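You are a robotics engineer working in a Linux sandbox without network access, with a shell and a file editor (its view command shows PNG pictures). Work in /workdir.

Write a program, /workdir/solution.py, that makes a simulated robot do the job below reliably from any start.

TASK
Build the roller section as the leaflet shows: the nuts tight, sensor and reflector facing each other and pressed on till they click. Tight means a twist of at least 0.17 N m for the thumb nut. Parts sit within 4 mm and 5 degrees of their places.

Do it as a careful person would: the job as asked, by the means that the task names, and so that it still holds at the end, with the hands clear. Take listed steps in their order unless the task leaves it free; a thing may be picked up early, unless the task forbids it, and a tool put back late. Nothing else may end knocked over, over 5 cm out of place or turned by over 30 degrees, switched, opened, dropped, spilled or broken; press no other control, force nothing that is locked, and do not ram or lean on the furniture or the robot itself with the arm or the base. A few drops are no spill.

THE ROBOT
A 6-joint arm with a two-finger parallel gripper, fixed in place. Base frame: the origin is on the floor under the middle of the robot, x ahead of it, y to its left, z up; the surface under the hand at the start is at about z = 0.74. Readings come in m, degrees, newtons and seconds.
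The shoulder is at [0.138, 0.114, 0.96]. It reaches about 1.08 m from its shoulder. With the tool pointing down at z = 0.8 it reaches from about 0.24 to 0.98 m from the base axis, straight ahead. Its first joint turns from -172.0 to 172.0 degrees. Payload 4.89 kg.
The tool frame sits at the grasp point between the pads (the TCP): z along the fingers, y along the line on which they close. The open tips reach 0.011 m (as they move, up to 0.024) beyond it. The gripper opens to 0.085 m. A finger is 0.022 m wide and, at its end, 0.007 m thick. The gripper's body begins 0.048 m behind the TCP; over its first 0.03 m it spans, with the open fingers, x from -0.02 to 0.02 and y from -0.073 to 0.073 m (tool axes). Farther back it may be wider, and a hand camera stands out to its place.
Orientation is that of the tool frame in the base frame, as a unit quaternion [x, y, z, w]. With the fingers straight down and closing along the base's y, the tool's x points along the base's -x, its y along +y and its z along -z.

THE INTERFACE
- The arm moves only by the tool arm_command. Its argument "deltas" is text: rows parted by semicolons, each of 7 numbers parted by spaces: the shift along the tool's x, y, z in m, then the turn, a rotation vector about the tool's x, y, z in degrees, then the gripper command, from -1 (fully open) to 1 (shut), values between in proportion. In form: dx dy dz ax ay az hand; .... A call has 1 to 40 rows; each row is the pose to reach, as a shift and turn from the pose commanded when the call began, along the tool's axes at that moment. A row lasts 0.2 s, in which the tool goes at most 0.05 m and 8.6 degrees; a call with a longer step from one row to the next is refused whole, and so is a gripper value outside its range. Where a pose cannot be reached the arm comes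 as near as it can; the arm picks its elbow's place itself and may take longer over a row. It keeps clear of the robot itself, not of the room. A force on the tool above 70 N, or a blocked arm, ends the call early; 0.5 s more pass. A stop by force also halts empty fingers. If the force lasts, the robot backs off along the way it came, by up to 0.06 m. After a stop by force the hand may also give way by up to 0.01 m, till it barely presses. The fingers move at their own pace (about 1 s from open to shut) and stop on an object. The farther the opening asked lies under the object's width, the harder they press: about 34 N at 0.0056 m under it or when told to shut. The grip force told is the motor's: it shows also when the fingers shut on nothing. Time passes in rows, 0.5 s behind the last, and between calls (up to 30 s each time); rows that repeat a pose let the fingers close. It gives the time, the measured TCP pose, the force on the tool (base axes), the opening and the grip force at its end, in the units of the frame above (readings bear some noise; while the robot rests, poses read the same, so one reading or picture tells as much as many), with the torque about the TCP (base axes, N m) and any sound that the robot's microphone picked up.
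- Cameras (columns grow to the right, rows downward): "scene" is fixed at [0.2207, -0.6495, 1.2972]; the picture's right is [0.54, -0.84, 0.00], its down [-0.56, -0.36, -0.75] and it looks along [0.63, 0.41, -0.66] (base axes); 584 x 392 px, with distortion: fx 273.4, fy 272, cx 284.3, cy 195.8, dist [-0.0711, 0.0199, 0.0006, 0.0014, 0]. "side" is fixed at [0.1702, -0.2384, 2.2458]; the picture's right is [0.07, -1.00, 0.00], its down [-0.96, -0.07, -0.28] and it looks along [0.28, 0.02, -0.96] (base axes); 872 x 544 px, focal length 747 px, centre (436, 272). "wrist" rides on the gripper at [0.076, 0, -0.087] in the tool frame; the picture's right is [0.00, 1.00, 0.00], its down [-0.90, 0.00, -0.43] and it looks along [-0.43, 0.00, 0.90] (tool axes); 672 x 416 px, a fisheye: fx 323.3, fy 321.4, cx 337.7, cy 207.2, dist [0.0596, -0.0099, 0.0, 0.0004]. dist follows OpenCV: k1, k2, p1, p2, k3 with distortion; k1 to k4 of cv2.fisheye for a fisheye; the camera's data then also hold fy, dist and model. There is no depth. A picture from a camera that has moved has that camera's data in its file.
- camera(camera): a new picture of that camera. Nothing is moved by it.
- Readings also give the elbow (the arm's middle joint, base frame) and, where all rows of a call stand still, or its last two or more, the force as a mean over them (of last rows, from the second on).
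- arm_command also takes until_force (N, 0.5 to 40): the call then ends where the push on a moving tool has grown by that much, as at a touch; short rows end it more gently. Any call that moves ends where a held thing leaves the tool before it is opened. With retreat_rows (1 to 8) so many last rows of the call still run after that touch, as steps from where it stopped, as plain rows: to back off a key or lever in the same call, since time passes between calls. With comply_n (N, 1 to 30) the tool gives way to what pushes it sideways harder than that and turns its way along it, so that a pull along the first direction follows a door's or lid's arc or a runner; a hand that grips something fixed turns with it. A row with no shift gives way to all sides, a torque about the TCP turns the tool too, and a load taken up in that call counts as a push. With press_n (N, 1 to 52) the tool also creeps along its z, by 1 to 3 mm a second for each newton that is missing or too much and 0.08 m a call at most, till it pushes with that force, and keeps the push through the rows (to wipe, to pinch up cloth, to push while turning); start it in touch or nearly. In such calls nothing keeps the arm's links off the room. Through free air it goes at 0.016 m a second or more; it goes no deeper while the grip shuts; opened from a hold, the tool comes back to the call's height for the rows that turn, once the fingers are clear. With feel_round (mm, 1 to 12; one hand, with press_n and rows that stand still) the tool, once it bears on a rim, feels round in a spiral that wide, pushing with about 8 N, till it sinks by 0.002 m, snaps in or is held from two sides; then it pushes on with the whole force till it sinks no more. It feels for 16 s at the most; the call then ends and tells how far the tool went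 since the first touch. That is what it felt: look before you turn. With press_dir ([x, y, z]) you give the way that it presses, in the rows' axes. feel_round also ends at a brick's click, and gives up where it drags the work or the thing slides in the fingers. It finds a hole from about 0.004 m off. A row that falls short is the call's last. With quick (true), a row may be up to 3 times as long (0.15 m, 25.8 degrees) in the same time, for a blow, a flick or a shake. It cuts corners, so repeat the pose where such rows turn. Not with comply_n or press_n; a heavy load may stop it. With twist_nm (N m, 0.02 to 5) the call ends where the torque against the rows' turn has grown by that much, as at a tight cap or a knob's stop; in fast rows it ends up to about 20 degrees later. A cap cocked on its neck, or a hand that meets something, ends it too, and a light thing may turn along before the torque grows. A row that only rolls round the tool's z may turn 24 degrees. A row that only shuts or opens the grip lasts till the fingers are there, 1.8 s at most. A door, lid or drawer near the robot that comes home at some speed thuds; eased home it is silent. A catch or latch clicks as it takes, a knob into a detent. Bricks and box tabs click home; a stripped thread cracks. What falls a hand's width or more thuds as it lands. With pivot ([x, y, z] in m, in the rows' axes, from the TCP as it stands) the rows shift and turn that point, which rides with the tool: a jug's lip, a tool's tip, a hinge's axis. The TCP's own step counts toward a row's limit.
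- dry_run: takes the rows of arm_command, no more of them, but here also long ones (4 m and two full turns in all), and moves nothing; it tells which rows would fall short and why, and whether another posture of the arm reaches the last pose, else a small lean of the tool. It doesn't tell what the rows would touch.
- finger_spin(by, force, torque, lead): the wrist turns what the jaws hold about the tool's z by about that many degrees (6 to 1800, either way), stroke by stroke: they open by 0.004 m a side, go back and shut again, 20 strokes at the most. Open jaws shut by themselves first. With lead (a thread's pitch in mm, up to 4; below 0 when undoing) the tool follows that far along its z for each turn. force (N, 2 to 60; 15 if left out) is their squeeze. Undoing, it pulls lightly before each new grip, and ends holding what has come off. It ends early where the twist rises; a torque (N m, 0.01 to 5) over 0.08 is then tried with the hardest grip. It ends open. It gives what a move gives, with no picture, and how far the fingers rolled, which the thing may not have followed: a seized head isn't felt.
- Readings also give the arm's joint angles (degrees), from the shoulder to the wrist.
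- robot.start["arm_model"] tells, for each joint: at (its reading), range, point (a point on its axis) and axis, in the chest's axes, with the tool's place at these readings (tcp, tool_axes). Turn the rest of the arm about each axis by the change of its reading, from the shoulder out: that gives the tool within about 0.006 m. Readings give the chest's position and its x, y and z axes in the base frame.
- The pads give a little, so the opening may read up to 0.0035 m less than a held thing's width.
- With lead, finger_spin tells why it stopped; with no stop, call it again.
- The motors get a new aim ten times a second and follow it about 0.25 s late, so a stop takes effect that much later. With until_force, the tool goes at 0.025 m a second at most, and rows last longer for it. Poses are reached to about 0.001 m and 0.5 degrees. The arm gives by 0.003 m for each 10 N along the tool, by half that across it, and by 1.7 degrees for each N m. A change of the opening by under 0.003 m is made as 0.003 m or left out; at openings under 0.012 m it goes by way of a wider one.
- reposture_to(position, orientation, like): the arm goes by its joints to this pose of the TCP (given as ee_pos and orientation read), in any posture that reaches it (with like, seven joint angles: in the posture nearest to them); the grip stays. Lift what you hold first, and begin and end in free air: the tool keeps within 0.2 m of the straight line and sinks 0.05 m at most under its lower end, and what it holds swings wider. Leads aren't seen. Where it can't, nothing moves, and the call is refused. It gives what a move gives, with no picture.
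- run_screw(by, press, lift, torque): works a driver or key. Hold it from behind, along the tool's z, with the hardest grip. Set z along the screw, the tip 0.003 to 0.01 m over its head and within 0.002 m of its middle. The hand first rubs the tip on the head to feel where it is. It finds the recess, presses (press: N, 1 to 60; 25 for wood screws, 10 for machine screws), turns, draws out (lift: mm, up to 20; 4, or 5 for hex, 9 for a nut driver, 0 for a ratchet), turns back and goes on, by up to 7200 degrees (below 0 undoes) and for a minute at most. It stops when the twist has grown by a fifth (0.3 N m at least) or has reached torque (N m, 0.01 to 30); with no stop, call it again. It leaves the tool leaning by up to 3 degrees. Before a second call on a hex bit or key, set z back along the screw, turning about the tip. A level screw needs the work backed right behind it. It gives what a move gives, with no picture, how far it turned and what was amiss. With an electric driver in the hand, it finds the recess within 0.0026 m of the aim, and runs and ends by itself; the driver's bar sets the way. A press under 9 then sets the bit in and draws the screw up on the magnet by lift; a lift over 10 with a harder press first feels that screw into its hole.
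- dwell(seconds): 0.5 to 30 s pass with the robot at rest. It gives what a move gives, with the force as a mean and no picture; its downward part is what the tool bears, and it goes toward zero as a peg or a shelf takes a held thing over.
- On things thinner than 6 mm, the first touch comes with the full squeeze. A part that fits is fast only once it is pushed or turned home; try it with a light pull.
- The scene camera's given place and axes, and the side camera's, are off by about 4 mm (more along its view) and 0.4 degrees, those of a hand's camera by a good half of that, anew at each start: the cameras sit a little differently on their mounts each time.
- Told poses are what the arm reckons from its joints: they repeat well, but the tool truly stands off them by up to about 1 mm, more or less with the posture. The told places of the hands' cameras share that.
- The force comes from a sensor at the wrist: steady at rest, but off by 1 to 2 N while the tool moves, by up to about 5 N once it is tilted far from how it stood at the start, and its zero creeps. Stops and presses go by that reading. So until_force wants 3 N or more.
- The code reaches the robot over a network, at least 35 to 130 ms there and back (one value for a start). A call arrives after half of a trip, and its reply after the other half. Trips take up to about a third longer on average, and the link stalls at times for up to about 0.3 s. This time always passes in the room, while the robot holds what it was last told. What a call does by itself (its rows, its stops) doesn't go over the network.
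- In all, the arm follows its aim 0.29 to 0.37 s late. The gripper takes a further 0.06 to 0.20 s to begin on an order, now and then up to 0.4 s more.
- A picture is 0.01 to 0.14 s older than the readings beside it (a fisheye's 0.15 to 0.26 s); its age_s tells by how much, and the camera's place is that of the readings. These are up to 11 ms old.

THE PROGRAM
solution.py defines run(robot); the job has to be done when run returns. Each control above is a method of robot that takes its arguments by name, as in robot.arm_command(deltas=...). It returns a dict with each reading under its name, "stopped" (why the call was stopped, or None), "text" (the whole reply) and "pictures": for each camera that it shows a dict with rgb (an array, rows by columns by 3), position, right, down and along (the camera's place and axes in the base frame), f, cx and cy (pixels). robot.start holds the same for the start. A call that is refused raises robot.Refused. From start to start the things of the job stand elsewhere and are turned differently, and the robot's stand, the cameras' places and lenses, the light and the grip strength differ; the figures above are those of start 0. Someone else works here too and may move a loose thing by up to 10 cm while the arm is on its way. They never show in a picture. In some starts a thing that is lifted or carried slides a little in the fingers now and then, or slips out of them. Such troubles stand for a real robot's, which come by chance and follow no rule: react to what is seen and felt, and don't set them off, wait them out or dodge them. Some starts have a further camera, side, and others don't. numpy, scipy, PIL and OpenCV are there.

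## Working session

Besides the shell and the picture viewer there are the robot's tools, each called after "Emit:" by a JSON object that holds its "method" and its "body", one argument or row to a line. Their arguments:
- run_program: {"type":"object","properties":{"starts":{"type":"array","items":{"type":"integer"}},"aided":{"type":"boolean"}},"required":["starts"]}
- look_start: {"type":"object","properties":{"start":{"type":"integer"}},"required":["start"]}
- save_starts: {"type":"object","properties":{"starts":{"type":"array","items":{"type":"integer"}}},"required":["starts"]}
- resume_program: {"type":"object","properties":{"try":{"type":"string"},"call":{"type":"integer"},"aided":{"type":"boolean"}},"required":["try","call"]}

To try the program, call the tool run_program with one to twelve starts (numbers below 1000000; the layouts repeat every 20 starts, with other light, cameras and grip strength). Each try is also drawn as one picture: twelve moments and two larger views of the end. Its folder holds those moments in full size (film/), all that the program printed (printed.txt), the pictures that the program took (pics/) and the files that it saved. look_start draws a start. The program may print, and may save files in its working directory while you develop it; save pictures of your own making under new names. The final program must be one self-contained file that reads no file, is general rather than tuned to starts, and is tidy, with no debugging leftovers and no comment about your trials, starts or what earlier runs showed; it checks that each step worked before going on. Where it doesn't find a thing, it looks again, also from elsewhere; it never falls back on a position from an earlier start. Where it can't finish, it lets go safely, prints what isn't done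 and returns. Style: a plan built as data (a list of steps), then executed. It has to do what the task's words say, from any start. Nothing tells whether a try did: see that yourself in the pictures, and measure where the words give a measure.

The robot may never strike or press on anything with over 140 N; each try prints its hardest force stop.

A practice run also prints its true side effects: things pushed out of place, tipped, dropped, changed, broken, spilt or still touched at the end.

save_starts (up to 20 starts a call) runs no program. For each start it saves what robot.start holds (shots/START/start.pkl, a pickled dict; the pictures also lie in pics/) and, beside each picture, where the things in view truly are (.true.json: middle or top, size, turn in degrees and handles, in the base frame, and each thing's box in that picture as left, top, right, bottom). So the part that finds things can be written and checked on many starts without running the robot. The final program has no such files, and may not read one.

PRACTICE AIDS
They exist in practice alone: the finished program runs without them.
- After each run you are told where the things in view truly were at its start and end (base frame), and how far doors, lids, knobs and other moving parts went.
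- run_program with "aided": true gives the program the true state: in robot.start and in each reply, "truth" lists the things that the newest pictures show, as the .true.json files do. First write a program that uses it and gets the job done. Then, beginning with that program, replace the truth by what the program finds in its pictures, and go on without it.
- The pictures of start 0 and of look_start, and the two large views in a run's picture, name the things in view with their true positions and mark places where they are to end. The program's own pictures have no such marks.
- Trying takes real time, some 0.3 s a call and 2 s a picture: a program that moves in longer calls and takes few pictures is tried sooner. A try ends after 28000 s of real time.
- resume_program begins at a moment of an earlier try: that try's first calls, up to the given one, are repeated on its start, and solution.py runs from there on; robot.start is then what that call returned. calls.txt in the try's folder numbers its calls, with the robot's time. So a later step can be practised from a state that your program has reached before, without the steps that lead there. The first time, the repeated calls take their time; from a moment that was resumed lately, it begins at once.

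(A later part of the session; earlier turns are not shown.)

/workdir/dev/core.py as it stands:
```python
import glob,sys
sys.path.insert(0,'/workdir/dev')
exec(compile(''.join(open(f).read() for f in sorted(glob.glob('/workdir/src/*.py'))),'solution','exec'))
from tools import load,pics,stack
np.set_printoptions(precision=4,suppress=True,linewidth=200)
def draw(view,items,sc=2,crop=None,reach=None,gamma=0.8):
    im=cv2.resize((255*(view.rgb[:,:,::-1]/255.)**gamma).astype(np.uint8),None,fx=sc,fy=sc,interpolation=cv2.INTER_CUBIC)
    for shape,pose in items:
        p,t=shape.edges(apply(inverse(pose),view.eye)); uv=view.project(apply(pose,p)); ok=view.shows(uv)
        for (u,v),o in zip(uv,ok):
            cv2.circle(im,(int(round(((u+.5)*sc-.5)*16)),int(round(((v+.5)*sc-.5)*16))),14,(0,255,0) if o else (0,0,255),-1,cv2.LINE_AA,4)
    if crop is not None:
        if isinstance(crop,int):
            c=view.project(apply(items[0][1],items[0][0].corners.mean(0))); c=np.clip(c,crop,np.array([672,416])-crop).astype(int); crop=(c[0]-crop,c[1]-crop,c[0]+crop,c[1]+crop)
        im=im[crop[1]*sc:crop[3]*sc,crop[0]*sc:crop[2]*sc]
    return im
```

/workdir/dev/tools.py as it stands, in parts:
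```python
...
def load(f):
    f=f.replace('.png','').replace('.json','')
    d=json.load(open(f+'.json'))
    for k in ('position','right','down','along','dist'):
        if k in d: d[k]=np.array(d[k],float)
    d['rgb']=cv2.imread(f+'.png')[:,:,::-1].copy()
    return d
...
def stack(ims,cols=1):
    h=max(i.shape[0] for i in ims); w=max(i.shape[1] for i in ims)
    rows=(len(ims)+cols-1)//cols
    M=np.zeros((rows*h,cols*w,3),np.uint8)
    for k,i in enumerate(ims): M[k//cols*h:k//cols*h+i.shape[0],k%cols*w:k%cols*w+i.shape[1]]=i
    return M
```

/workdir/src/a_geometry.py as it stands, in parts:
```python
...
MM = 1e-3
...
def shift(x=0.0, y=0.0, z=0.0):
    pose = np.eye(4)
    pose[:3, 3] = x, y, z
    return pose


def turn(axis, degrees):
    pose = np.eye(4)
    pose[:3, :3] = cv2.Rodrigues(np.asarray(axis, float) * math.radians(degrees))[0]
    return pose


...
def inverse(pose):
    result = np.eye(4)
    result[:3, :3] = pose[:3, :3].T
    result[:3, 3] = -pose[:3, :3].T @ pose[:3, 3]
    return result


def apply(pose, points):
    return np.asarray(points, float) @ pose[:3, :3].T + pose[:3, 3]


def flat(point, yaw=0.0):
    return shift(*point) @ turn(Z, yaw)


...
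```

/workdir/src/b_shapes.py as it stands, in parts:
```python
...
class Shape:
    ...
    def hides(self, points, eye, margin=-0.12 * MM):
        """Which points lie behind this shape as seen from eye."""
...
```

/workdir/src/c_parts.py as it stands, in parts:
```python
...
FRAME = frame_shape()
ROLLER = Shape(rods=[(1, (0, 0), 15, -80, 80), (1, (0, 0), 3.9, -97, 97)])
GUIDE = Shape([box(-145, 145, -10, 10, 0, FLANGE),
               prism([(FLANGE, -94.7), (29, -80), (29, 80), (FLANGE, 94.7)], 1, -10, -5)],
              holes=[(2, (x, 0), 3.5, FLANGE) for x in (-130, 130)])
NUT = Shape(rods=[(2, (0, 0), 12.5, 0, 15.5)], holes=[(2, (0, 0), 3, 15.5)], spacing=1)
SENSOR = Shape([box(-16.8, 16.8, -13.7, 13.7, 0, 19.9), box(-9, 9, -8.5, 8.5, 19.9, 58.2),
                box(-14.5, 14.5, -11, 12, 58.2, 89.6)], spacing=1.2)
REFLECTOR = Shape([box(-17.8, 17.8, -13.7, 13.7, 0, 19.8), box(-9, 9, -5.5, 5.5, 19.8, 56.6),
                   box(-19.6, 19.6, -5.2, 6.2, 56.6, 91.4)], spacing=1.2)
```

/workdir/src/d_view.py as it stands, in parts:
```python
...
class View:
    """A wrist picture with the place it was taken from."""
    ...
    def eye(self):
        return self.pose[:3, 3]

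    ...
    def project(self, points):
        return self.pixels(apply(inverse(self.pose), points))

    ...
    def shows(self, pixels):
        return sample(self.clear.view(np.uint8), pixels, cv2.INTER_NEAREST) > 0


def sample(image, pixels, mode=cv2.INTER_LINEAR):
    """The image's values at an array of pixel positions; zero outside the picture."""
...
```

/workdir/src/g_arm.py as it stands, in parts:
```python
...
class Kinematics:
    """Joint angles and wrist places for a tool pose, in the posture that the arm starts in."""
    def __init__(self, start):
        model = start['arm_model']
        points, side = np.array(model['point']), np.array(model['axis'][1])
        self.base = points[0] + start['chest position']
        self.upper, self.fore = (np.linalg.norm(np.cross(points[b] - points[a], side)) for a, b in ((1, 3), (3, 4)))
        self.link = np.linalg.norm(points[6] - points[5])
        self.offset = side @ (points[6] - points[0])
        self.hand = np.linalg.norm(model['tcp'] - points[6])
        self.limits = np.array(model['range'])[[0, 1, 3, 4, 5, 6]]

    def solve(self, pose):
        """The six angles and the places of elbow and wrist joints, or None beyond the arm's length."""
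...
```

```bash
cd /workdir; ls runs; cat runs/005*/printed.txt; ls runs/005*; grep -h -o '"name": "leaflet[^}]*' shots/*/pics/*.true.json | head -5
```

```text
002_start0
003_start16
004_start7
005_start21
005_start22
005_start23
005_start24
005_start25
005_start28
005_start29
005_start31
005_start35
005_start37
005_start38
005_start39
True [ 8.5 21.5 82.7 90.2 89.8  0.7] [8.5, 29.3, 0.0, 58.4, 73.8, 89.9, 0.6] [0.214 0.023 1.356] [0.2651, 0.0379, 1.3312]
True [-19.3  17.2  88.7  92.2  94.  -15.9] [-18.7, 24.4, 0.0, 65.7, 76.5, 93.9, -15.4] [ 0.179 -0.041  1.366] [0.229, -0.0501, 1.3469]
True [-47.7  28.   74.1  88.9  98.5 -32.1] [-46.5, 37.5, 0.0, 46.1, 70.2, 98.3, -30.9] [ 0.194 -0.147  1.336] [0.2431, -0.1833, 1.297]
True [-42.9  37.2  61.6 105.6  86.  -29.5] [-43.4, 42.4, 0.0, 37.5, 86.6, 86.0, -30.0] [ 0.248 -0.175  1.299] [0.273, -0.1921, 1.274]
True [-18.6  20.2  87.9 115.8  87.8 -15.6] [-18.9, 21.4, 0.0, 70.7, 99.7, 87.8, -15.8] [ 0.199 -0.047  1.359] [0.209, -0.0439, 1.3561]
True [ 8.5 21.4 82.9 90.5 89.9  0.9] [8.5, 29.2, 0.0, 58.5, 73.9, 89.9, 0.9] [0.214 0.023 1.356] [0.264, 0.038, 1.3309]
True [-19.3  17.3  88.6  92.2  93.9 -16.1] [-18.7, 24.6, 0.0, 65.6, 76.4, 93.8, -15.5] [ 0.179 -0.042  1.366] [0.2298, -0.05, 1.347]
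True [-47.7  27.9  74.1  88.5  98.5 -31.8] [-46.5, 37.6, 0.0, 45.9, 69.9, 98.3, -30.7] [ 0.194 -0.147  1.336] [0.243, -0.1831, 1.2969]
True [-42.8  37.1  61.6 105.6  86.3 -29.7] [-43.3, 42.3, 0.0, 37.6, 86.8, 86.2, -30.1] [ 0.248 -0.174  1.299] [0.2731, -0.191, 1.274]
True [-18.6  20.2  88.1 116.1  87.7 -15.4] [-19.0, 21.3, 0.0, 71.0, 100.0, 87.7, -15.8] [ 0.199 -0.047  1.359] [0.2079, -0.0441, 1.356]
True [ 8.5 21.6 82.6 90.1 89.9  0.9] [8.4, 29.4, 0.0, 58.3, 73.8, 89.8, 0.9] [0.215 0.023 1.355] [0.265, 0.0381, 1.33]
True [-19.2  17.4  88.5  92.1  94.1 -16.2] [-18.6, 24.6, 0.0, 65.6, 76.4, 93.8, -15.5] [ 0.18  -0.042  1.366] [0.2299, -0.05, 1.347]
True [-47.7  27.8  74.3  88.9  98.1 -32. ] [-46.7, 37.3, 0.0, 46.5, 70.4, 97.8, -30.9] [ 0.193 -0.147  1.336] [0.242, -0.1821, 1.298]
True [-42.8  37.2  61.6 105.6  86.2 -29.3] [-43.3, 42.5, 0.0, 37.4, 86.5, 86.2, -29.9] [ 0.249 -0.175  1.299] [0.2742, -0.1919, 1.2728]
True [-18.6  20.   88.5 116.3  87.8 -15.8] [-18.9, 20.9, 0.0, 71.6, 100.4, 87.8, -16.2] [ 0.198 -0.047  1.36 ] [0.2061, -0.0431, 1.3571]
True [ 8.5 21.7 82.6 90.3 90.   1. ] [8.5, 29.5, 0.0, 58.2, 73.7, 89.9, 0.9] [0.215 0.023 1.355] [0.266, 0.038, 1.3301]
True [-19.3  17.2  89.   92.7  93.9 -16. ] [-18.7, 24.3, 0.0, 66.1, 76.8, 93.8, -15.4] [ 0.178 -0.041  1.366] [0.2279, -0.0491, 1.347]
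True [-47.6  28.2  73.7  88.3  98.5 -32. ] [-46.4, 38.0, 0.0, 45.3, 69.5, 98.2, -30.9] [ 0.196 -0.148  1.335] [0.245, -0.185, 1.2951]
True [-42.9  37.2  61.6 105.7  85.8 -29.6] [-43.5, 42.4, 0.0, 37.5, 86.7, 85.8, -30.1] [ 0.248 -0.175  1.299] [0.2732, -0.1919, 1.2739]
True [-18.5  20.2  88.2 116.2  88.1 -15.4] [-18.8, 21.3, 0.0, 71.1, 100.2, 88.1, -15.7] [ 0.199 -0.047  1.359] [0.2078, -0.043, 1.3561]
True [ 8.5 21.6 82.7 90.2 90.   0.6] [8.5, 29.4, 0.0, 58.3, 73.7, 90.0, 0.6] [0.215 0.023 1.355] [0.2651, 0.038, 1.3298]
True [-19.5  16.9  89.3  92.6  93.5 -15.9] [-18.9, 24.0, 0.0, 66.5, 76.9, 93.4, -15.4] [ 0.176 -0.041  1.367] [0.2261, -0.049, 1.3481]
True [-47.6  28.   73.7  88.5  98.6 -32. ] [-46.4, 37.8, 0.0, 45.3, 69.6, 98.4, -30.7] [ 0.194 -0.147  1.335] [0.2452, -0.184, 1.2962]
True [-42.8  37.2  61.8 105.9  86.1 -29.4] [-43.3, 42.3, 0.0, 37.8, 87.0, 86.0, -30.0] [ 0.248 -0.175  1.299] [0.2731, -0.1911, 1.2751]
True [-18.6  20.3  88.1 116.1  87.9 -15.7] [-18.9, 21.3, 0.0, 71.0, 100.0, 87.8, -16.0] [ 0.199 -0.047  1.359] [0.2088, -0.0432, 1.3559]
True [ 8.5 21.5 82.7 90.2 89.9  0.7] [8.5, 29.5, 0.0, 58.2, 73.6, 89.9, 0.7] [0.214 0.023 1.355] [0.2661, 0.0378, 1.3302]
True [-19.3  17.1  89.   92.6  93.8 -16.1] [-18.7, 24.3, 0.0, 66.1, 76.9, 93.7, -15.5] [ 0.178 -0.042  1.366] [0.2278, -0.0499, 1.3469]
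True [-47.7  28.   73.7  88.   98.4 -31.8] [-46.5, 37.8, 0.0, 45.5, 69.5, 98.2, -30.8] [ 0.194 -0.148  1.335] [0.2439, -0.184, 1.296]
True [-42.7  37.1  62.  106.2  86.3 -29.5] [-43.2, 42.1, 0.0, 38.2, 87.4, 86.2, -29.9] [ 0.248 -0.174  1.299] [0.2719, -0.1901, 1.2758]
True [-18.6  20.   88.3 116.1  87.9 -15.7] [-18.9, 21.1, 0.0, 71.2, 100.0, 87.8, -16.1] [ 0.198 -0.046  1.359] [0.207, -0.043, 1.3572]
True [ 8.5 21.6 82.5 90.1 89.8  0.7] [8.4, 29.5, 0.0, 58.1, 73.6, 89.9, 0.7] [0.215 0.023 1.355] [0.2659, 0.0379, 1.33]
True [-19.3  17.   89.1  92.7  93.7 -16. ] [-18.8, 24.1, 0.0, 66.3, 77.0, 93.6, -15.5] [ 0.177 -0.041  1.366] [0.226, -0.0491, 1.3481]
True [-47.6  28.   73.8  88.5  98.5 -31.9] [-46.5, 37.7, 0.0, 45.5, 69.7, 98.3, -30.8] [ 0.194 -0.147  1.335] [0.2442, -0.1841, 1.296]
True [-42.7  37.2  61.6 105.5  86.4 -29.6] [-43.2, 42.5, 0.0, 37.4, 86.6, 86.4, -30.1] [ 0.249 -0.175  1.298] [0.274, -0.1909, 1.274]
True [-18.6  20.2  88.2 116.4  87.8 -15.4] [-19.0, 21.1, 0.0, 71.3, 100.4, 87.7, -15.9] [ 0.199 -0.047  1.359] [0.2069, -0.0431, 1.3559]
True [ 8.5 21.6 82.6 90.  89.9  0.7] [8.5, 29.5, 0.0, 58.1, 73.5, 90.0, 0.6] [0.215 0.023 1.355] [0.266, 0.038, 1.33]
True [-19.3  17.   89.   92.6  93.9 -15.8] [-18.7, 24.2, 0.0, 66.1, 76.7, 93.7, -15.3] [ 0.178 -0.041  1.366] [0.2269, -0.0491, 1.348]
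True [-47.7  28.1  73.6  88.   98.3 -31.7] [-46.6, 37.9, 0.0, 45.3, 69.4, 98.0, -30.7] [ 0.195 -0.148  1.335] [0.2449, -0.185, 1.2951]
True [-42.8  37.   62.1 106.2  85.9 -29.8] [-43.4, 41.9, 0.0, 38.5, 87.4, 85.9, -30.3] [ 0.248 -0.174  1.3  ] [0.271, -0.19, 1.2769]
True [-18.6  20.2  88.1 115.8  88.1 -15.6] [-18.9, 21.3, 0.0, 71.0, 99.8, 88.0, -15.9] [ 0.199 -0.047  1.359] [0.2082, -0.0431, 1.3561]
True [ 8.5 21.5 82.7 90.2 89.8  0.7] [8.4, 29.4, 0.0, 58.4, 73.7, 89.8, 0.7] [0.215 0.023 1.355] [0.2651, 0.037, 1.33]
True [-19.3  16.9  89.2  92.7  93.9 -15.9] [-18.7, 24.1, 0.0, 66.2, 76.9, 93.7, -15.4] [ 0.177 -0.041  1.367] [0.227, -0.0491, 1.3481]
True [-47.7  28.1  73.7  88.2  98.4 -31.9] [-46.5, 37.8, 0.0, 45.3, 69.6, 98.2, -30.8] [ 0.195 -0.148  1.335] [0.2441, -0.184, 1.2961]
True [-42.8  37.1  62.  106.1  86.2 -29.6] [-43.3, 42.1, 0.0, 38.1, 87.2, 86.1, -30.0] [ 0.248 -0.174  1.299] [0.2719, -0.1898, 1.2751]
True [-18.5  20.2  88.  116.1  88.1 -15.7] [-18.8, 21.3, 0.0, 70.9, 100.0, 88.1, -16.0] [ 0.199 -0.047  1.359] [0.2081, -0.0431, 1.356]
True [ 8.5 21.5 82.7 90.3 89.7  0.7] [8.5, 29.3, 0.0, 58.4, 73.8, 89.8, 0.7] [0.214 0.023 1.355] [0.265, 0.0379, 1.3309]
True [-19.3  17.   89.   92.7  94.1 -16. ] [-18.6, 24.2, 0.0, 66.1, 76.9, 94.0, -15.4] [ 0.177 -0.041  1.366] [0.2271, -0.0488, 1.3479]
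True [-47.6  28.1  73.7  88.   98.7 -31.8] [-46.4, 37.9, 0.0, 45.3, 69.3, 98.4, -30.6] [ 0.195 -0.148  1.335] [0.2449, -0.185, 1.295]
True [-43.   37.   61.9 106.   86.  -29.8] [-43.5, 42.1, 0.0, 38.1, 87.1, 85.9, -30.3] [ 0.247 -0.174  1.299] [0.2722, -0.1909, 1.275]
True [-18.5  20.4  87.7 116.1  88.  -15.1] [-18.8, 21.4, 0.0, 70.8, 100.2, 87.9, -15.4] [ 0.201 -0.047  1.358] [0.209, -0.0428, 1.3561]
True [ 8.5 21.4 82.8 90.1 89.7  0.7] [8.4, 29.3, 0.0, 58.3, 73.6, 89.7, 0.6] [0.213 0.023 1.356] [0.265, 0.0371, 1.331]
True [-19.3  17.1  88.8  92.5  94.1 -16.3] [-18.6, 24.3, 0.0, 65.9, 76.8, 94.0, -15.6] [ 0.178 -0.041  1.366] [0.2281, -0.0489, 1.347]
True [-47.8  27.8  74.2  88.4  98.4 -31.8] [-46.6, 37.5, 0.0, 45.9, 69.7, 98.1, -30.7] [ 0.193 -0.147  1.336] [0.2431, -0.1828, 1.2969]
True [-42.8  37.1  62.  106.2  86.4 -29.4] [-43.3, 42.1, 0.0, 38.2, 87.3, 86.2, -29.9] [ 0.248 -0.174  1.299] [0.2722, -0.1901, 1.2761]
True [-18.7  20.   88.2 115.9  87.5 -15.9] [-19.1, 21.1, 0.0, 71.0, 99.8, 87.4, -16.2] [ 0.198 -0.047  1.359] [0.207, -0.0444, 1.3558]
True [ 8.5 21.5 82.6 90.1 89.8  0.7] [8.4, 29.4, 0.0, 58.2, 73.6, 89.8, 0.6] [0.214 0.023 1.355] [0.2649, 0.038, 1.3299]
True [-19.4  17.   89.   92.6  93.7 -16. ] [-18.8, 24.1, 0.0, 66.3, 77.0, 93.6, -15.4] [ 0.177 -0.041  1.366] [0.2268, -0.0501, 1.3482]
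True [-47.6  28.1  73.6  88.5  98.7 -31.9] [-46.4, 37.8, 0.0, 45.5, 69.9, 98.4, -30.8] [ 0.195 -0.148  1.335] [0.2449, -0.1839, 1.2961]
True [-42.8  37.2  61.5 105.5  86.2 -29.4] [-43.3, 42.5, 0.0, 37.2, 86.4, 86.2, -29.8] [ 0.248 -0.174  1.299] [0.274, -0.1919, 1.2732]
True [-18.6  20.   88.4 116.3  87.9 -15.9] [-18.9, 20.9, 0.0, 71.5, 100.4, 87.9, -16.1] [ 0.198 -0.046  1.359] [0.206, -0.0429, 1.3571]
runs/005_start21:
calls.txt
film
film.png
log.pkl
pics
printed.txt
solution.py

runs/005_start22:
calls.txt
film
film.png
log.pkl
pics
printed.txt
solution.py

runs/005_start23:
calls.txt
film
film.png
log.pkl
pics
printed.txt
solution.py

runs/005_start24:
calls.txt
film
film.png
log.pkl
pics
printed.txt
solution.py

runs/005_start25:
calls.txt
film
film.png
log.pkl
pics
printed.txt
solution.py

runs/005_start28:
calls.txt
film
film.png
log.pkl
pics
printed.txt
solution.py

runs/005_start29:
calls.txt
film
film.png
log.pkl
pics
printed.txt
solution.py

runs/005_start31:
calls.txt
film
film.png
log.pkl
pics
printed.txt
solution.py

runs/005_start35:
calls.txt
film
film.png
log.pkl
pics
printed.txt
solution.py

runs/005_start37:
calls.txt
film
film.png
log.pkl
pics
printed.txt
solution.py

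runs/005_start38:
calls.txt
film
film.png
log.pkl
pics
printed.txt
solution.py

runs/005_start39:
calls.txt
film
film.png
log.pkl
pics
printed.txt
solution.py
"name": "leaflet", "centre": [0.887, -0.08, 0.873], "size": [0.42, 0.193, 0.265], "yaw": -106.0, "tilt": 0, "foot_top_z": [0.74, 1.005], "box": [289, -5, 434, 141]
"name": "leaflet", "centre": [0.887, -0.08, 0.873], "size": [0.42, 0.193, 0.265], "yaw": -106.0, "tilt": 0, "foot_top_z": [0.74, 1.005], "box": [312, 343, 562, 544]
"name": "leaflet", "centre": [0.887, -0.08, 0.873], "size": [0.42, 0.193, 0.265], "yaw": -106.0, "tilt": 0, "foot_top_z": [0.74, 1.005], "box": [309, 259, 616, 531]
"name": "leaflet", "centre": [0.903, -0.208, 0.873], "size": [0.42, 0.193, 0.265], "yaw": -85.0, "tilt": 0, "foot_top_z": [0.74, 1.005], "box": [310, 53, 471, 186]
"name": "leaflet", "centre": [0.903, -0.208, 0.873], "size": [0.42, 0.193, 0.265], "yaw": -85.0, "tilt": 0, "foot_top_z": [0.74, 1.005], "box": [297, 479, 648, 544]
```

```bash
cd /workdir; python3 - <<'EOF'
s=open('src/g_arm.py').read()
s=s.replace("self.link = np.linalg.norm(points[6] - points[5])","self.link = abs((points[6] - points[5]) @ model['axis'][5])")
s=s.replace("self.hand = np.linalg.norm(model['tcp'] - points[6])","self.hand = (model['tcp'] - points[5]) @ model['tool_axes'][2]")
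open('src/g_arm.py','w').write(s)
EOF
cat >> dev/core.py <<'EOF'
import json,pickle
def truth(start):
    T={}
    for c in ['side','scene','wrist']:
        for t in json.load(open(f'/workdir/shots/{start%20}/pics/000_{c}.true.json'))['things']: T[(t['name'],tuple(t['centre']))]=t
    out=[]
    for (n,c),t in T.items():
        if n=='roller frame': out.append((n,FRAME,flat((c[0],c[1],0.74),t['yaw'])))
        elif n.endswith('roller'): out.append((n,ROLLER,flat(c,t['yaw'])))
        elif n=='side guide': out.append((n,GUIDE,flat((c[0],c[1],0.74),t['yaw'])))
        elif n=='thumb nut': out.append((n,NUT,flat((c[0],c[1],0.74))))
        elif n=='beam sensor': out.append((n,SENSOR,flat(c,t['yaw'])@turn(X,90)@shift(z=-.045)))
        elif n=='reflector': out.append((n,REFLECTOR,flat(c,t['yaw'])@turn(X,96)@shift(z=-.046)))
    return out
EOF
cd dev; cat > col.py <<'EOF'
from core import *
s=pickle.load(open('../shots/1/start.pkl','rb')); K=Kinematics(s)
for n,name,kw,r in pickle.load(open('../runs/005_start21/log.pkl','rb'))[:6:2]:
    p=shift(*r['ee_pos']); p[:3,:3]=Rotation.from_quat(r['orientation']).as_matrix(); print(K.solve(p)[0].round(1),r['joint angles'])
pts={'side guide':[(x,y,5) for x in(-115,115) for y in (0,)]+[(x,3,5) for x in (-60,0,60)],'thumb nut':[(7,0,15),(-7,0,15),(0,7,15),(0,-7,15)],'beam sensor':[(0,12,75),(0,8,40),(0,14,10)],'reflector':[(0,5,40),(0,14,10)],'brake roller':[(0,y,15) for y in (-50,0,50)],'steel roller':[(x,y,14) for y in (-50,50) for x in (-6,6)],'roller frame':[(x,y,11) for x in (-130,0,130) for y in (-30,30)],}
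extra={'rail':[(25,93,46),(-75,-93,46)],'ypeg':[(0,124,24.5)],'rpeg':[(0,-124,24.5)],'table':[(x,y,0) for x in (-65,65) for y in (-40,0,40)]}
acc={}
for run in sorted(glob.glob('../runs/005*')):
    st=int(run.split('start')[1]); T=truth(st); refs=[]
    for f in sorted(glob.glob(run+'/pics/*wrist.png'))[1:]:
        v=View(load(f),0.085,np.eye(4)); L=np.log(cv2.GaussianBlur(v.rgb.astype(np.float32),(0,0),1.0)+8)
        C=np.dstack([L[...,0]-L[...,1],L[...,2]-L[...,1],L.mean(2)])
        m=v.clear&(C[...,0]-C[...,1]>0.25)&(C[...,0]-C[...,1]<1.1)&(C[...,0]>0.05); ref=np.median(C[m],0); refs.append(ref)
        acc.setdefault('alltable',[]).extend((C[m]-ref)[::500])
        for n,sh,p in T:
            for k,P in [(n,pts[n])]+(list(extra.items()) if n=='roller frame' else []):
                W=apply(p,np.array(P)*MM); uv=v.project(W); ok=v.shows(uv)&(np.linalg.norm(uv-v.centre,axis=1)<230)&~sh.hides(np.array(P)*MM,apply(inverse(p),v.eye),-.001)
                acc.setdefault(k,[]).extend(sample(C,uv[ok])-ref)
    print(st,np.mean(refs,0).round(2),np.std(refs,0).round(2),end='; ')
print()
for k,a in acc.items(): print(k,len(a),' '.join(str(np.percentile(np.array(a)[:,i],[1,10,50,90,99]).round(2)) for i in range(3)))
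cv2.imwrite('../v/m.png',stack([cv2.imread(sorted(glob.glob(f'../runs/005_start{s}/pics/*wrist.png'))[i]) for s,i in [(37,1),(37,2),(37,3),(37,4),(37,5),(29,3)]],3)[::1,::1])
EOF
python3 col.py
```

```text
[ 8.4 29.3 58.3 73.7 89.8  0.7] [8.5, 29.3, 0.0, 58.4, 73.8, 89.9, 0.6]
[-18.7  24.5  65.7  76.4  93.9 -15.3] [-18.7, 24.4, 0.0, 65.7, 76.5, 93.9, -15.4]
[-46.5  37.5  46.1  70.3  98.2 -31. ] [-46.5, 37.5, 0.0, 46.1, 70.2, 98.3, -30.9]
21 [ 0.23 -0.29  4.94] [0.01 0.01 0.08]; 22 [ 0.25 -0.38  4.94] [0.01 0.01 0.1 ]; 23 [ 0.23 -0.29  5.05] [0.01 0.01 0.12]; 24 [ 0.27 -0.37  4.81] [0.02 0.01 0.18]; 25 [ 0.3  -0.38  4.59] [0.   0.01 0.12]; 28 [ 0.18 -0.27  4.76] [0.   0.01 0.13]; 29 [ 0.18 -0.33  4.98] [0.02 0.   0.11]; 31 [ 0.22 -0.35  4.72] [0.01 0.01 0.1 ]; 35 [ 0.18 -0.29  4.95] [0.01 0.01 0.09]; 37 [ 0.12 -0.25  4.89] [0.   0.01 0.1 ]; 38 [ 0.2  -0.26  4.92] [0.   0.01 0.07]; 39 [ 0.19 -0.25  4.95] [0.01 0.01 0.12]; 
alltable 14128 [-0.15 -0.05  0.    0.03  0.07] [-0.05 -0.03  0.    0.06  0.21] [-1.05 -0.42 -0.    0.21  0.35]
roller frame 183 [-0.44 -0.38 -0.33 -0.28 -0.24] [0.31 0.34 0.38 0.4  0.41] [-0.91 -0.59 -0.03  0.27  0.4 ]
rail 53 [-0.29 -0.24 -0.21 -0.18 -0.17] [0.25 0.26 0.28 0.32 0.37] [-0.22  0.31  0.54  0.7   0.89]
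ypeg 34 [-0.21 -0.11 -0.05  0.01  0.04] [-1.01 -0.94 -0.76 -0.43 -0.19] [-0.58 -0.06  0.08  0.28  0.38]
rpeg 28 [0.02 0.16 0.39 0.81 0.91] [0.23 0.24 0.27 0.33 0.35] [-1.07 -0.69 -0.19  0.22  0.37]
table 202 [-0.05 -0.04 -0.    0.03  0.04] [-0.04 -0.02  0.01  0.04  0.06] [-0.85 -0.67  0.12  0.25  0.47]
steel roller 310 [-0.33 -0.27 -0.22 -0.18 -0.16] [0.2  0.25 0.27 0.32 0.34] [-1.29 -0.25  0.23  0.54  0.7 ]
brake roller 43 [-0.98 -0.94 -0.88 -0.8  -0.72] [-0.12 -0.11 -0.09 -0.07 -0.06] [-0.38 -0.26 -0.2  -0.12 -0.08]
side guide 269 [-0.91 -0.84 -0.72 -0.49 -0.41] [0.56 0.66 0.78 0.84 0.87] [-1.59 -0.85 -0.21  0.1   0.25]
thumb nut 373 [-0.38 -0.33 -0.28 -0.21 -0.11] [0.11 0.23 0.29 0.32 0.33] [-1.25 -1.05 -0.75 -0.49 -0.2 ]
beam sensor 77 [-0.15 -0.11 -0.04  0.04  0.07] [-1.43 -1.33 -0.96 -0.67 -0.35] [-0.43 -0.24  0.07  0.22  0.62]
reflector 51 [0.49 0.74 0.96 1.16 1.2 ] [0.16 0.17 0.21 0.24 0.25] [-0.84 -0.56 -0.35 -0.19 -0.1 ]
```

View /workdir/v/m.png

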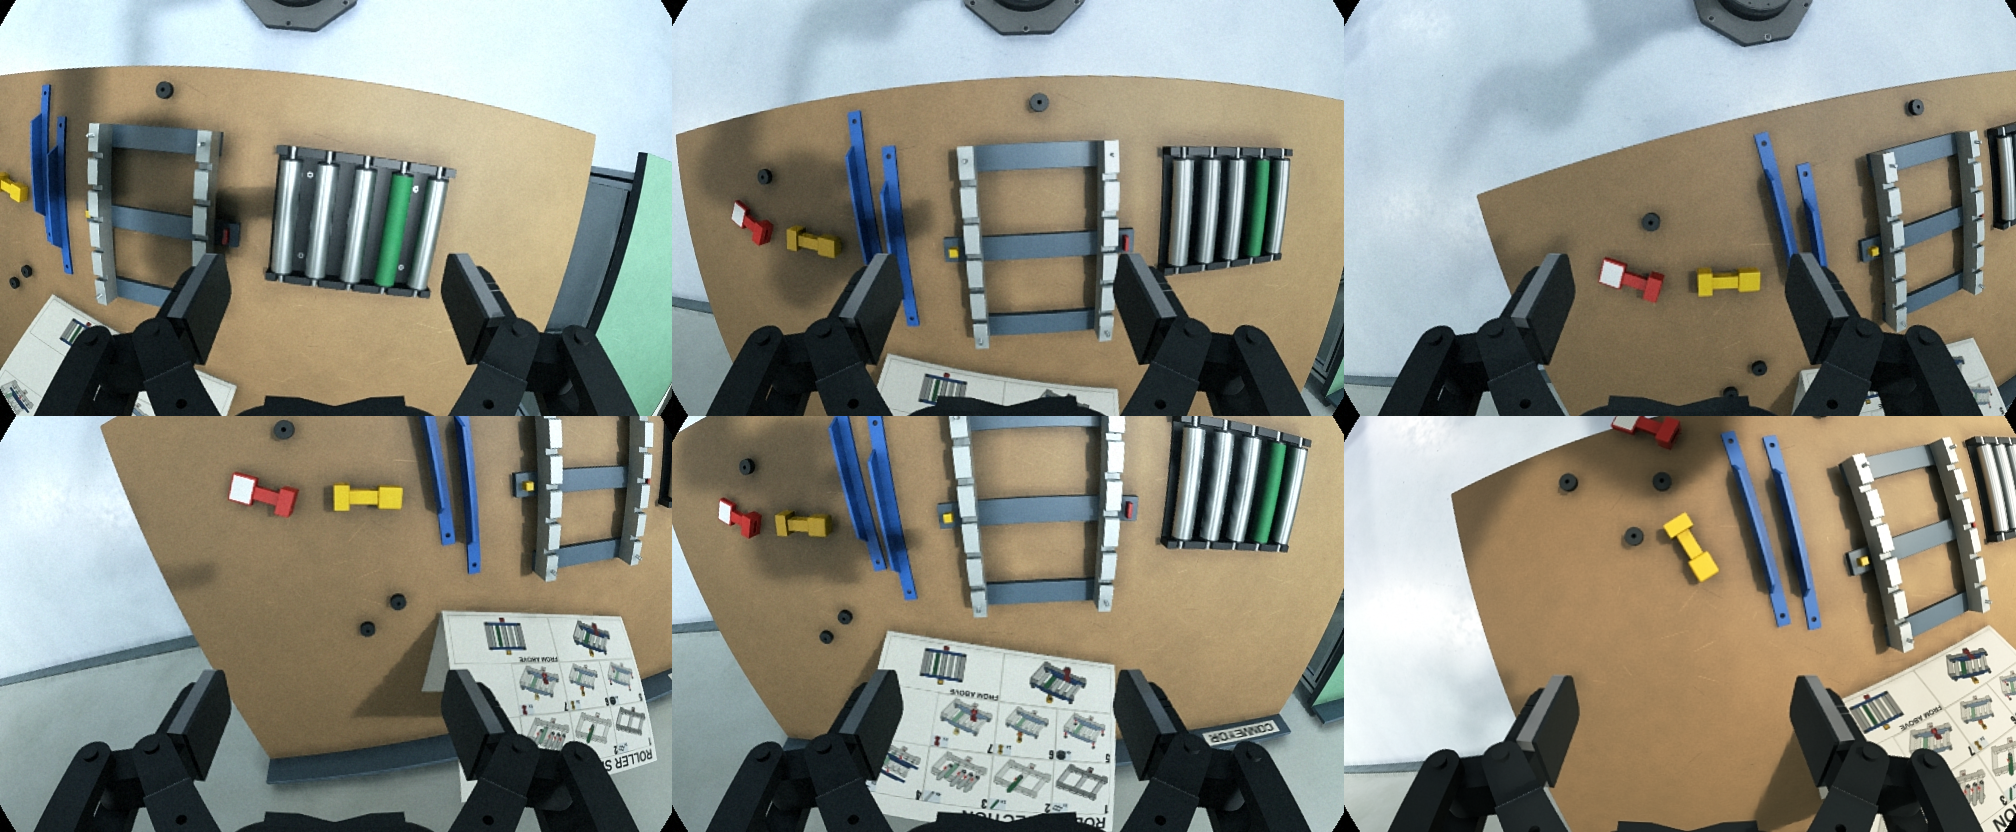

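```bash
cd /workdir; ls; wc -l src/* dev/*; cat src/a_geometry.py src/b_shapes.py src/c_parts.py
```

```text
dev
pics
runs
shots
solution.py
src
start0
v
   81 src/a_geometry.py
  106 src/b_shapes.py
   36 src/c_parts.py
  129 src/d_view.py
  116 src/g_arm.py
   58 dev/base.py
   22 dev/col.py
   30 dev/core.py
   29 dev/e1.py
   13 dev/e2.py
   31 dev/frame_fit.pkl
   18 dev/log.py
   73 dev/meas.py
   33 dev/meas2.py
   18 dev/mont.py
   37 dev/tools.py
  830 total
"""Builds the roller section: rollers, side guides, thumb nuts, beam sensor and reflector.

Everything is found with the wrist camera, by fitting the parts' drawings to the edges in its
pictures. The job is a list of steps (make_plan), each of which checks its own result.
"""
import math
from dataclasses import dataclass, field

import cv2
import numpy as np
from scipy.spatial.transform import Rotation

MM = 1e-3
X, Y, Z = np.eye(3)


# ---------------------------------------------------------------- poses (4 x 4, metres, degrees)

def shift(x=0.0, y=0.0, z=0.0):
    pose = np.eye(4)
    pose[:3, 3] = x, y, z
    return pose


def turn(axis, degrees):
    pose = np.eye(4)
    pose[:3, :3] = cv2.Rodrigues(np.asarray(axis, float) * math.radians(degrees))[0]
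    return pose


def twist(step):
    """The pose for a shift (step[:3]) and a rotation vector in radians (step[3:])."""
    pose = shift(*step[:3])
    pose[:3, :3] = cv2.Rodrigues(np.array(step[3:6], float))[0]
    return pose


def untwist(pose):
    return np.r_[pose[:3, 3], Rotation.from_matrix(pose[:3, :3]).as_rotvec()]


def inverse(pose):
    result = np.eye(4)
    result[:3, :3] = pose[:3, :3].T
    result[:3, 3] = -pose[:3, :3].T @ pose[:3, 3]
    return result


def apply(pose, points):
    return np.asarray(points, float) @ pose[:3, :3].T + pose[:3, 3]


def flat(point, yaw=0.0):
    return shift(*point) @ turn(Z, yaw)


def raised(pose, height):
    return shift(z=height) @ pose


def heading(vector):
    return math.degrees(math.atan2(vector[1], vector[0]))


def wrap(degrees, period=360.0):
    return (degrees + period / 2) % period - period / 2


def gap(a, b):
    """Distance and angle between two poses."""
    step = untwist(inverse(a) @ b)
    return np.linalg.norm(step[:3]), math.degrees(np.linalg.norm(step[3:]))


def unit(vectors):
    return vectors / (np.linalg.norm(vectors, axis=-1, keepdims=True) + 1e-12)


def hand_pose(point, yaw=0.0, lean=0.0):
    """Fingers down at point, the camera behind them as seen along yaw, the tips leaning forward."""
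    return flat(point, yaw) @ turn(Y, 180.0 - lean)


# ---------------------------------------------------------------- shapes

def prism(outline, axis, low, high):
    """A convex solid: an anticlockwise outline (mm) drawn out along an axis, as planes and edges."""
    u, v = (axis + 1) % 3, (axis + 2) % 3
    ends = np.zeros((2, len(outline), 3))
    ends[:, :, [u, v]] = outline
    ends[0, :, axis], ends[1, :, axis] = low, high
    ends *= MM
    along = np.eye(3)[axis]
    normals = np.vstack([unit(np.cross(np.roll(ends[0], -1, 0) - ends[0], along)), -along, along])
    offsets = (normals * np.vstack([ends[0], ends[0, 0], ends[1, 0]])).sum(1)
    edges = [(end[i - 1], end[i]) for end in ends for i in range(len(outline))] + list(zip(*ends))
    return normals, offsets, edges


def box(x0, x1, y0, y1, z0, z1):
    return prism([(x0, y0), (x1, y0), (x1, y1), (x0, y1)], 2, z0, z1)


def disc(radius, centre=(0, 0), corners=16):
    angles = np.arange(corners) * 2 * math.pi / corners
    return np.c_[np.cos(angles), np.sin(angles)] * radius + centre


class Shape:
    """A part's drawing: solids that hide things, and points along the edges that pictures show."""

    def __init__(self, solids=(), rods=(), holes=(), spacing=2.0):
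        """Rods are (axis, centre, radius, low, high), holes (axis, centre, radius, level), in mm."""
        self.rods = rods
        self.spacing = spacing * MM
        bodies = list(solids) + [prism(disc(r, c, 12), axis, low, high) for axis, c, r, low, high in rods]
        most = max(len(body[1]) for body in bodies)
        self.normals = np.array([np.resize(body[0], (most, 3)) for body in bodies])
        self.offsets = np.array([np.resize(body[1], most) for body in bodies])
        corners = [np.reshape(body[2], (-1, 3)) for body in bodies]
        self.corners = np.unique(np.vstack(corners), axis=0)
        self.low, self.high = np.array([c.min(0) for c in corners]), np.array([c.max(0) for c in corners])
        pieces = [self._creases(a, b) for solid in solids for a, b in solid[2]]
        rims = [(axis, c, r, level) for axis, c, r, low, high in rods for level in (low, high)]
        pieces += [self._rim(*rim) for rim in rims + list(holes)]
        self.points, self.tangents = (np.vstack(column) for column in zip(*pieces))

    def _line(self, a, b):
        count = max(1, int(np.linalg.norm(b - a) / self.spacing))
        points = a + (np.arange(count)[:, None] + 0.5) / count * (b - a)
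        return points, np.tile(unit(b - a), (count, 1))

    def _creases(self, a, b):
        """The part of a solid's edge that is still an edge once the solids are joined."""
        points, tangents = self._line(a, b)
        across = np.linalg.svd(tangents[:1])[2][1:]
        ring = disc(0.1 * MM, corners=24) @ cv2.Rodrigues(0.07 * Z)[0][:2, :2] @ across
        filled = self.holds((points[:, None] + ring).reshape(-1, 3)).reshape(len(points), -1).sum(1)
        keep = (abs(filled - 12) > 2) & (filled < 22)
        return points[keep], tangents[keep]

    def _rim(self, axis, centre, radius, level):
        u, v = (axis + 1) % 3, (axis + 2) % 3
        circle = disc(1.0, corners=max(20, int(2 * math.pi * radius * MM / self.spacing)))
        points, tangents = np.zeros((2, len(circle), 3))
        points[:, [u, v]], points[:, axis] = circle * radius + centre, level
        tangents[:, [v, u]] = circle * (1, -1)
        return points * MM, tangents

    def holds(self, points, margin=0.0):
        near = (points[:, None] > self.low - margin) & (points[:, None] < self.high + margin)
        which, solid = np.nonzero(near.all(2))
        depth = (self.normals[solid] * points[which, None]).sum(2) - self.offsets[solid]
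        return np.bincount(which, depth.max(1, initial=-1) < margin, len(points)) > 0

    def hides(self, points, eye, margin=-0.12 * MM):
        """Which points lie behind this shape as seen from eye."""
        rays = points - eye + 1e-10
        enter, leave = 0.0, 1.0
        for k in range(3):
            first = np.outer(1 / rays[:, k], self.low[:, k] - margin - eye[k])
            second = np.outer(1 / rays[:, k], self.high[:, k] + margin - eye[k])
            enter = np.maximum(enter, np.minimum(first, second))
            leave = np.minimum(leave, np.maximum(first, second))
        which, solid = np.nonzero(enter < leave)
        slope = np.einsum('nfk,nk->nf', self.normals[solid], rays[which]) + 1e-14
        crossing = (self.offsets + margin - self.normals @ eye)[solid] / slope
        enter = np.where(slope < 0, crossing, 0.0).max(1, initial=0.0)
        leave = np.where(slope > 0, crossing, 1.0).min(1, initial=1.0)
        return np.bincount(which, enter < leave, len(points)) > 0

    def edges(self, eye):
        """Points and directions of the edges and outlines that can be seen from eye."""
        pieces = [(self.points, self.tangents)]
        for axis, centre, radius, low, high in self.rods:
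            u, v = (axis + 1) % 3, (axis + 2) % 3
            towards = eye[[u, v]] / MM - centre
            if np.linalg.norm(towards) > 1.2 * radius:
                spread = math.acos(radius / np.linalg.norm(towards))
                for angle in math.atan2(towards[1], towards[0]) + np.array([-spread, spread]):
                    ends = np.zeros((2, 3))
                    ends[:, [u, v]] = np.add(centre, [radius * math.cos(angle), radius * math.sin(angle)])
                    ends[:, axis] = low, high
                    pieces.append(self._line(*ends * MM))
        points, tangents = (np.vstack(column) for column in zip(*pieces))
        seen = ~self.hides(points, eye)
        return points[seen], tangents[seen]


# ---------------------------------------------------------------- the kit (mm, in each part's own axes)
# The frame's x runs along its rails, its y towards the yellow peg, its z up from the bench.

SLOTS = (-100, -50, 0, 50, 100)
BRAKE_SLOT = 50
STUDS = [(x, y) for y in (-93, 93) for x in (-130, 130)]
RAIL_TOP, STUD_TOP, AXLE_LEVEL, BAR_TOP, PEG_TOP, PEG_Y = 46, 60.5, 38, 11, 24.5, 124
FLANGE = 5


def frame_shape():
    solids = [box(-18, 18, -140, 140, 0, BAR_TOP), box(-148, -112, -103, 103, 0, BAR_TOP),
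              box(112, 148, -103, 103, 0, BAR_TOP), box(-6, 6, PEG_Y - 6, PEG_Y + 6, BAR_TOP, PEG_TOP),
              box(-11, 11, -PEG_Y - 3, -PEG_Y + 3, BAR_TOP, PEG_TOP)]
    cuts = [-147.7] + [x + half for x in SLOTS for half in (-4.5, 4.5)] + [147.7]
    for y0, y1 in ((-103, -83), (83, 103)):
        solids.append(box(cuts[0], cuts[-1], y0, y1, BAR_TOP, 33.9))
        for a, b in zip(cuts[::2], cuts[1::2]):
            first, last = a + (1.4 if a > cuts[0] else 0), b - (1.4 if b < cuts[-1] else 0)
            solids.append(prism([(33.9, a), (42.5, a), (RAIL_TOP, first), (RAIL_TOP, last), (42.5, b), (33.9, b)],
                                1, y0, y1))
    return Shape(solids, [(2, stud, 2.45, RAIL_TOP, STUD_TOP) for stud in STUDS], spacing=3)


FRAME = frame_shape()
ROLLER = Shape(rods=[(1, (0, 0), 15, -80, 80), (1, (0, 0), 3.9, -97, 97)])
GUIDE = Shape([box(-145, 145, -10, 10, 0, FLANGE),
               prism([(FLANGE, -94.7), (29, -80), (29, 80), (FLANGE, 94.7)], 1, -10, -5)],
              holes=[(2, (x, 0), 3.5, FLANGE) for x in (-130, 130)])
NUT = Shape(rods=[(2, (0, 0), 12.5, 0, 15.5)], holes=[(2, (0, 0), 3, 15.5)], spacing=1)
SENSOR = Shape([box(-16.8, 16.8, -13.7, 13.7, 0, 19.9), box(-9, 9, -8.5, 8.5, 19.9, 58.2),
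                box(-14.5, 14.5, -11, 12, 58.2, 89.6)], spacing=1.2)
REFLECTOR = Shape([box(-17.8, 17.8, -13.7, 13.7, 0, 19.8), box(-9, 9, -5.5, 5.5, 19.8, 56.6),
                   box(-19.6, 19.6, -5.2, 6.2, 56.6, 91.4)], spacing=1.2)
```

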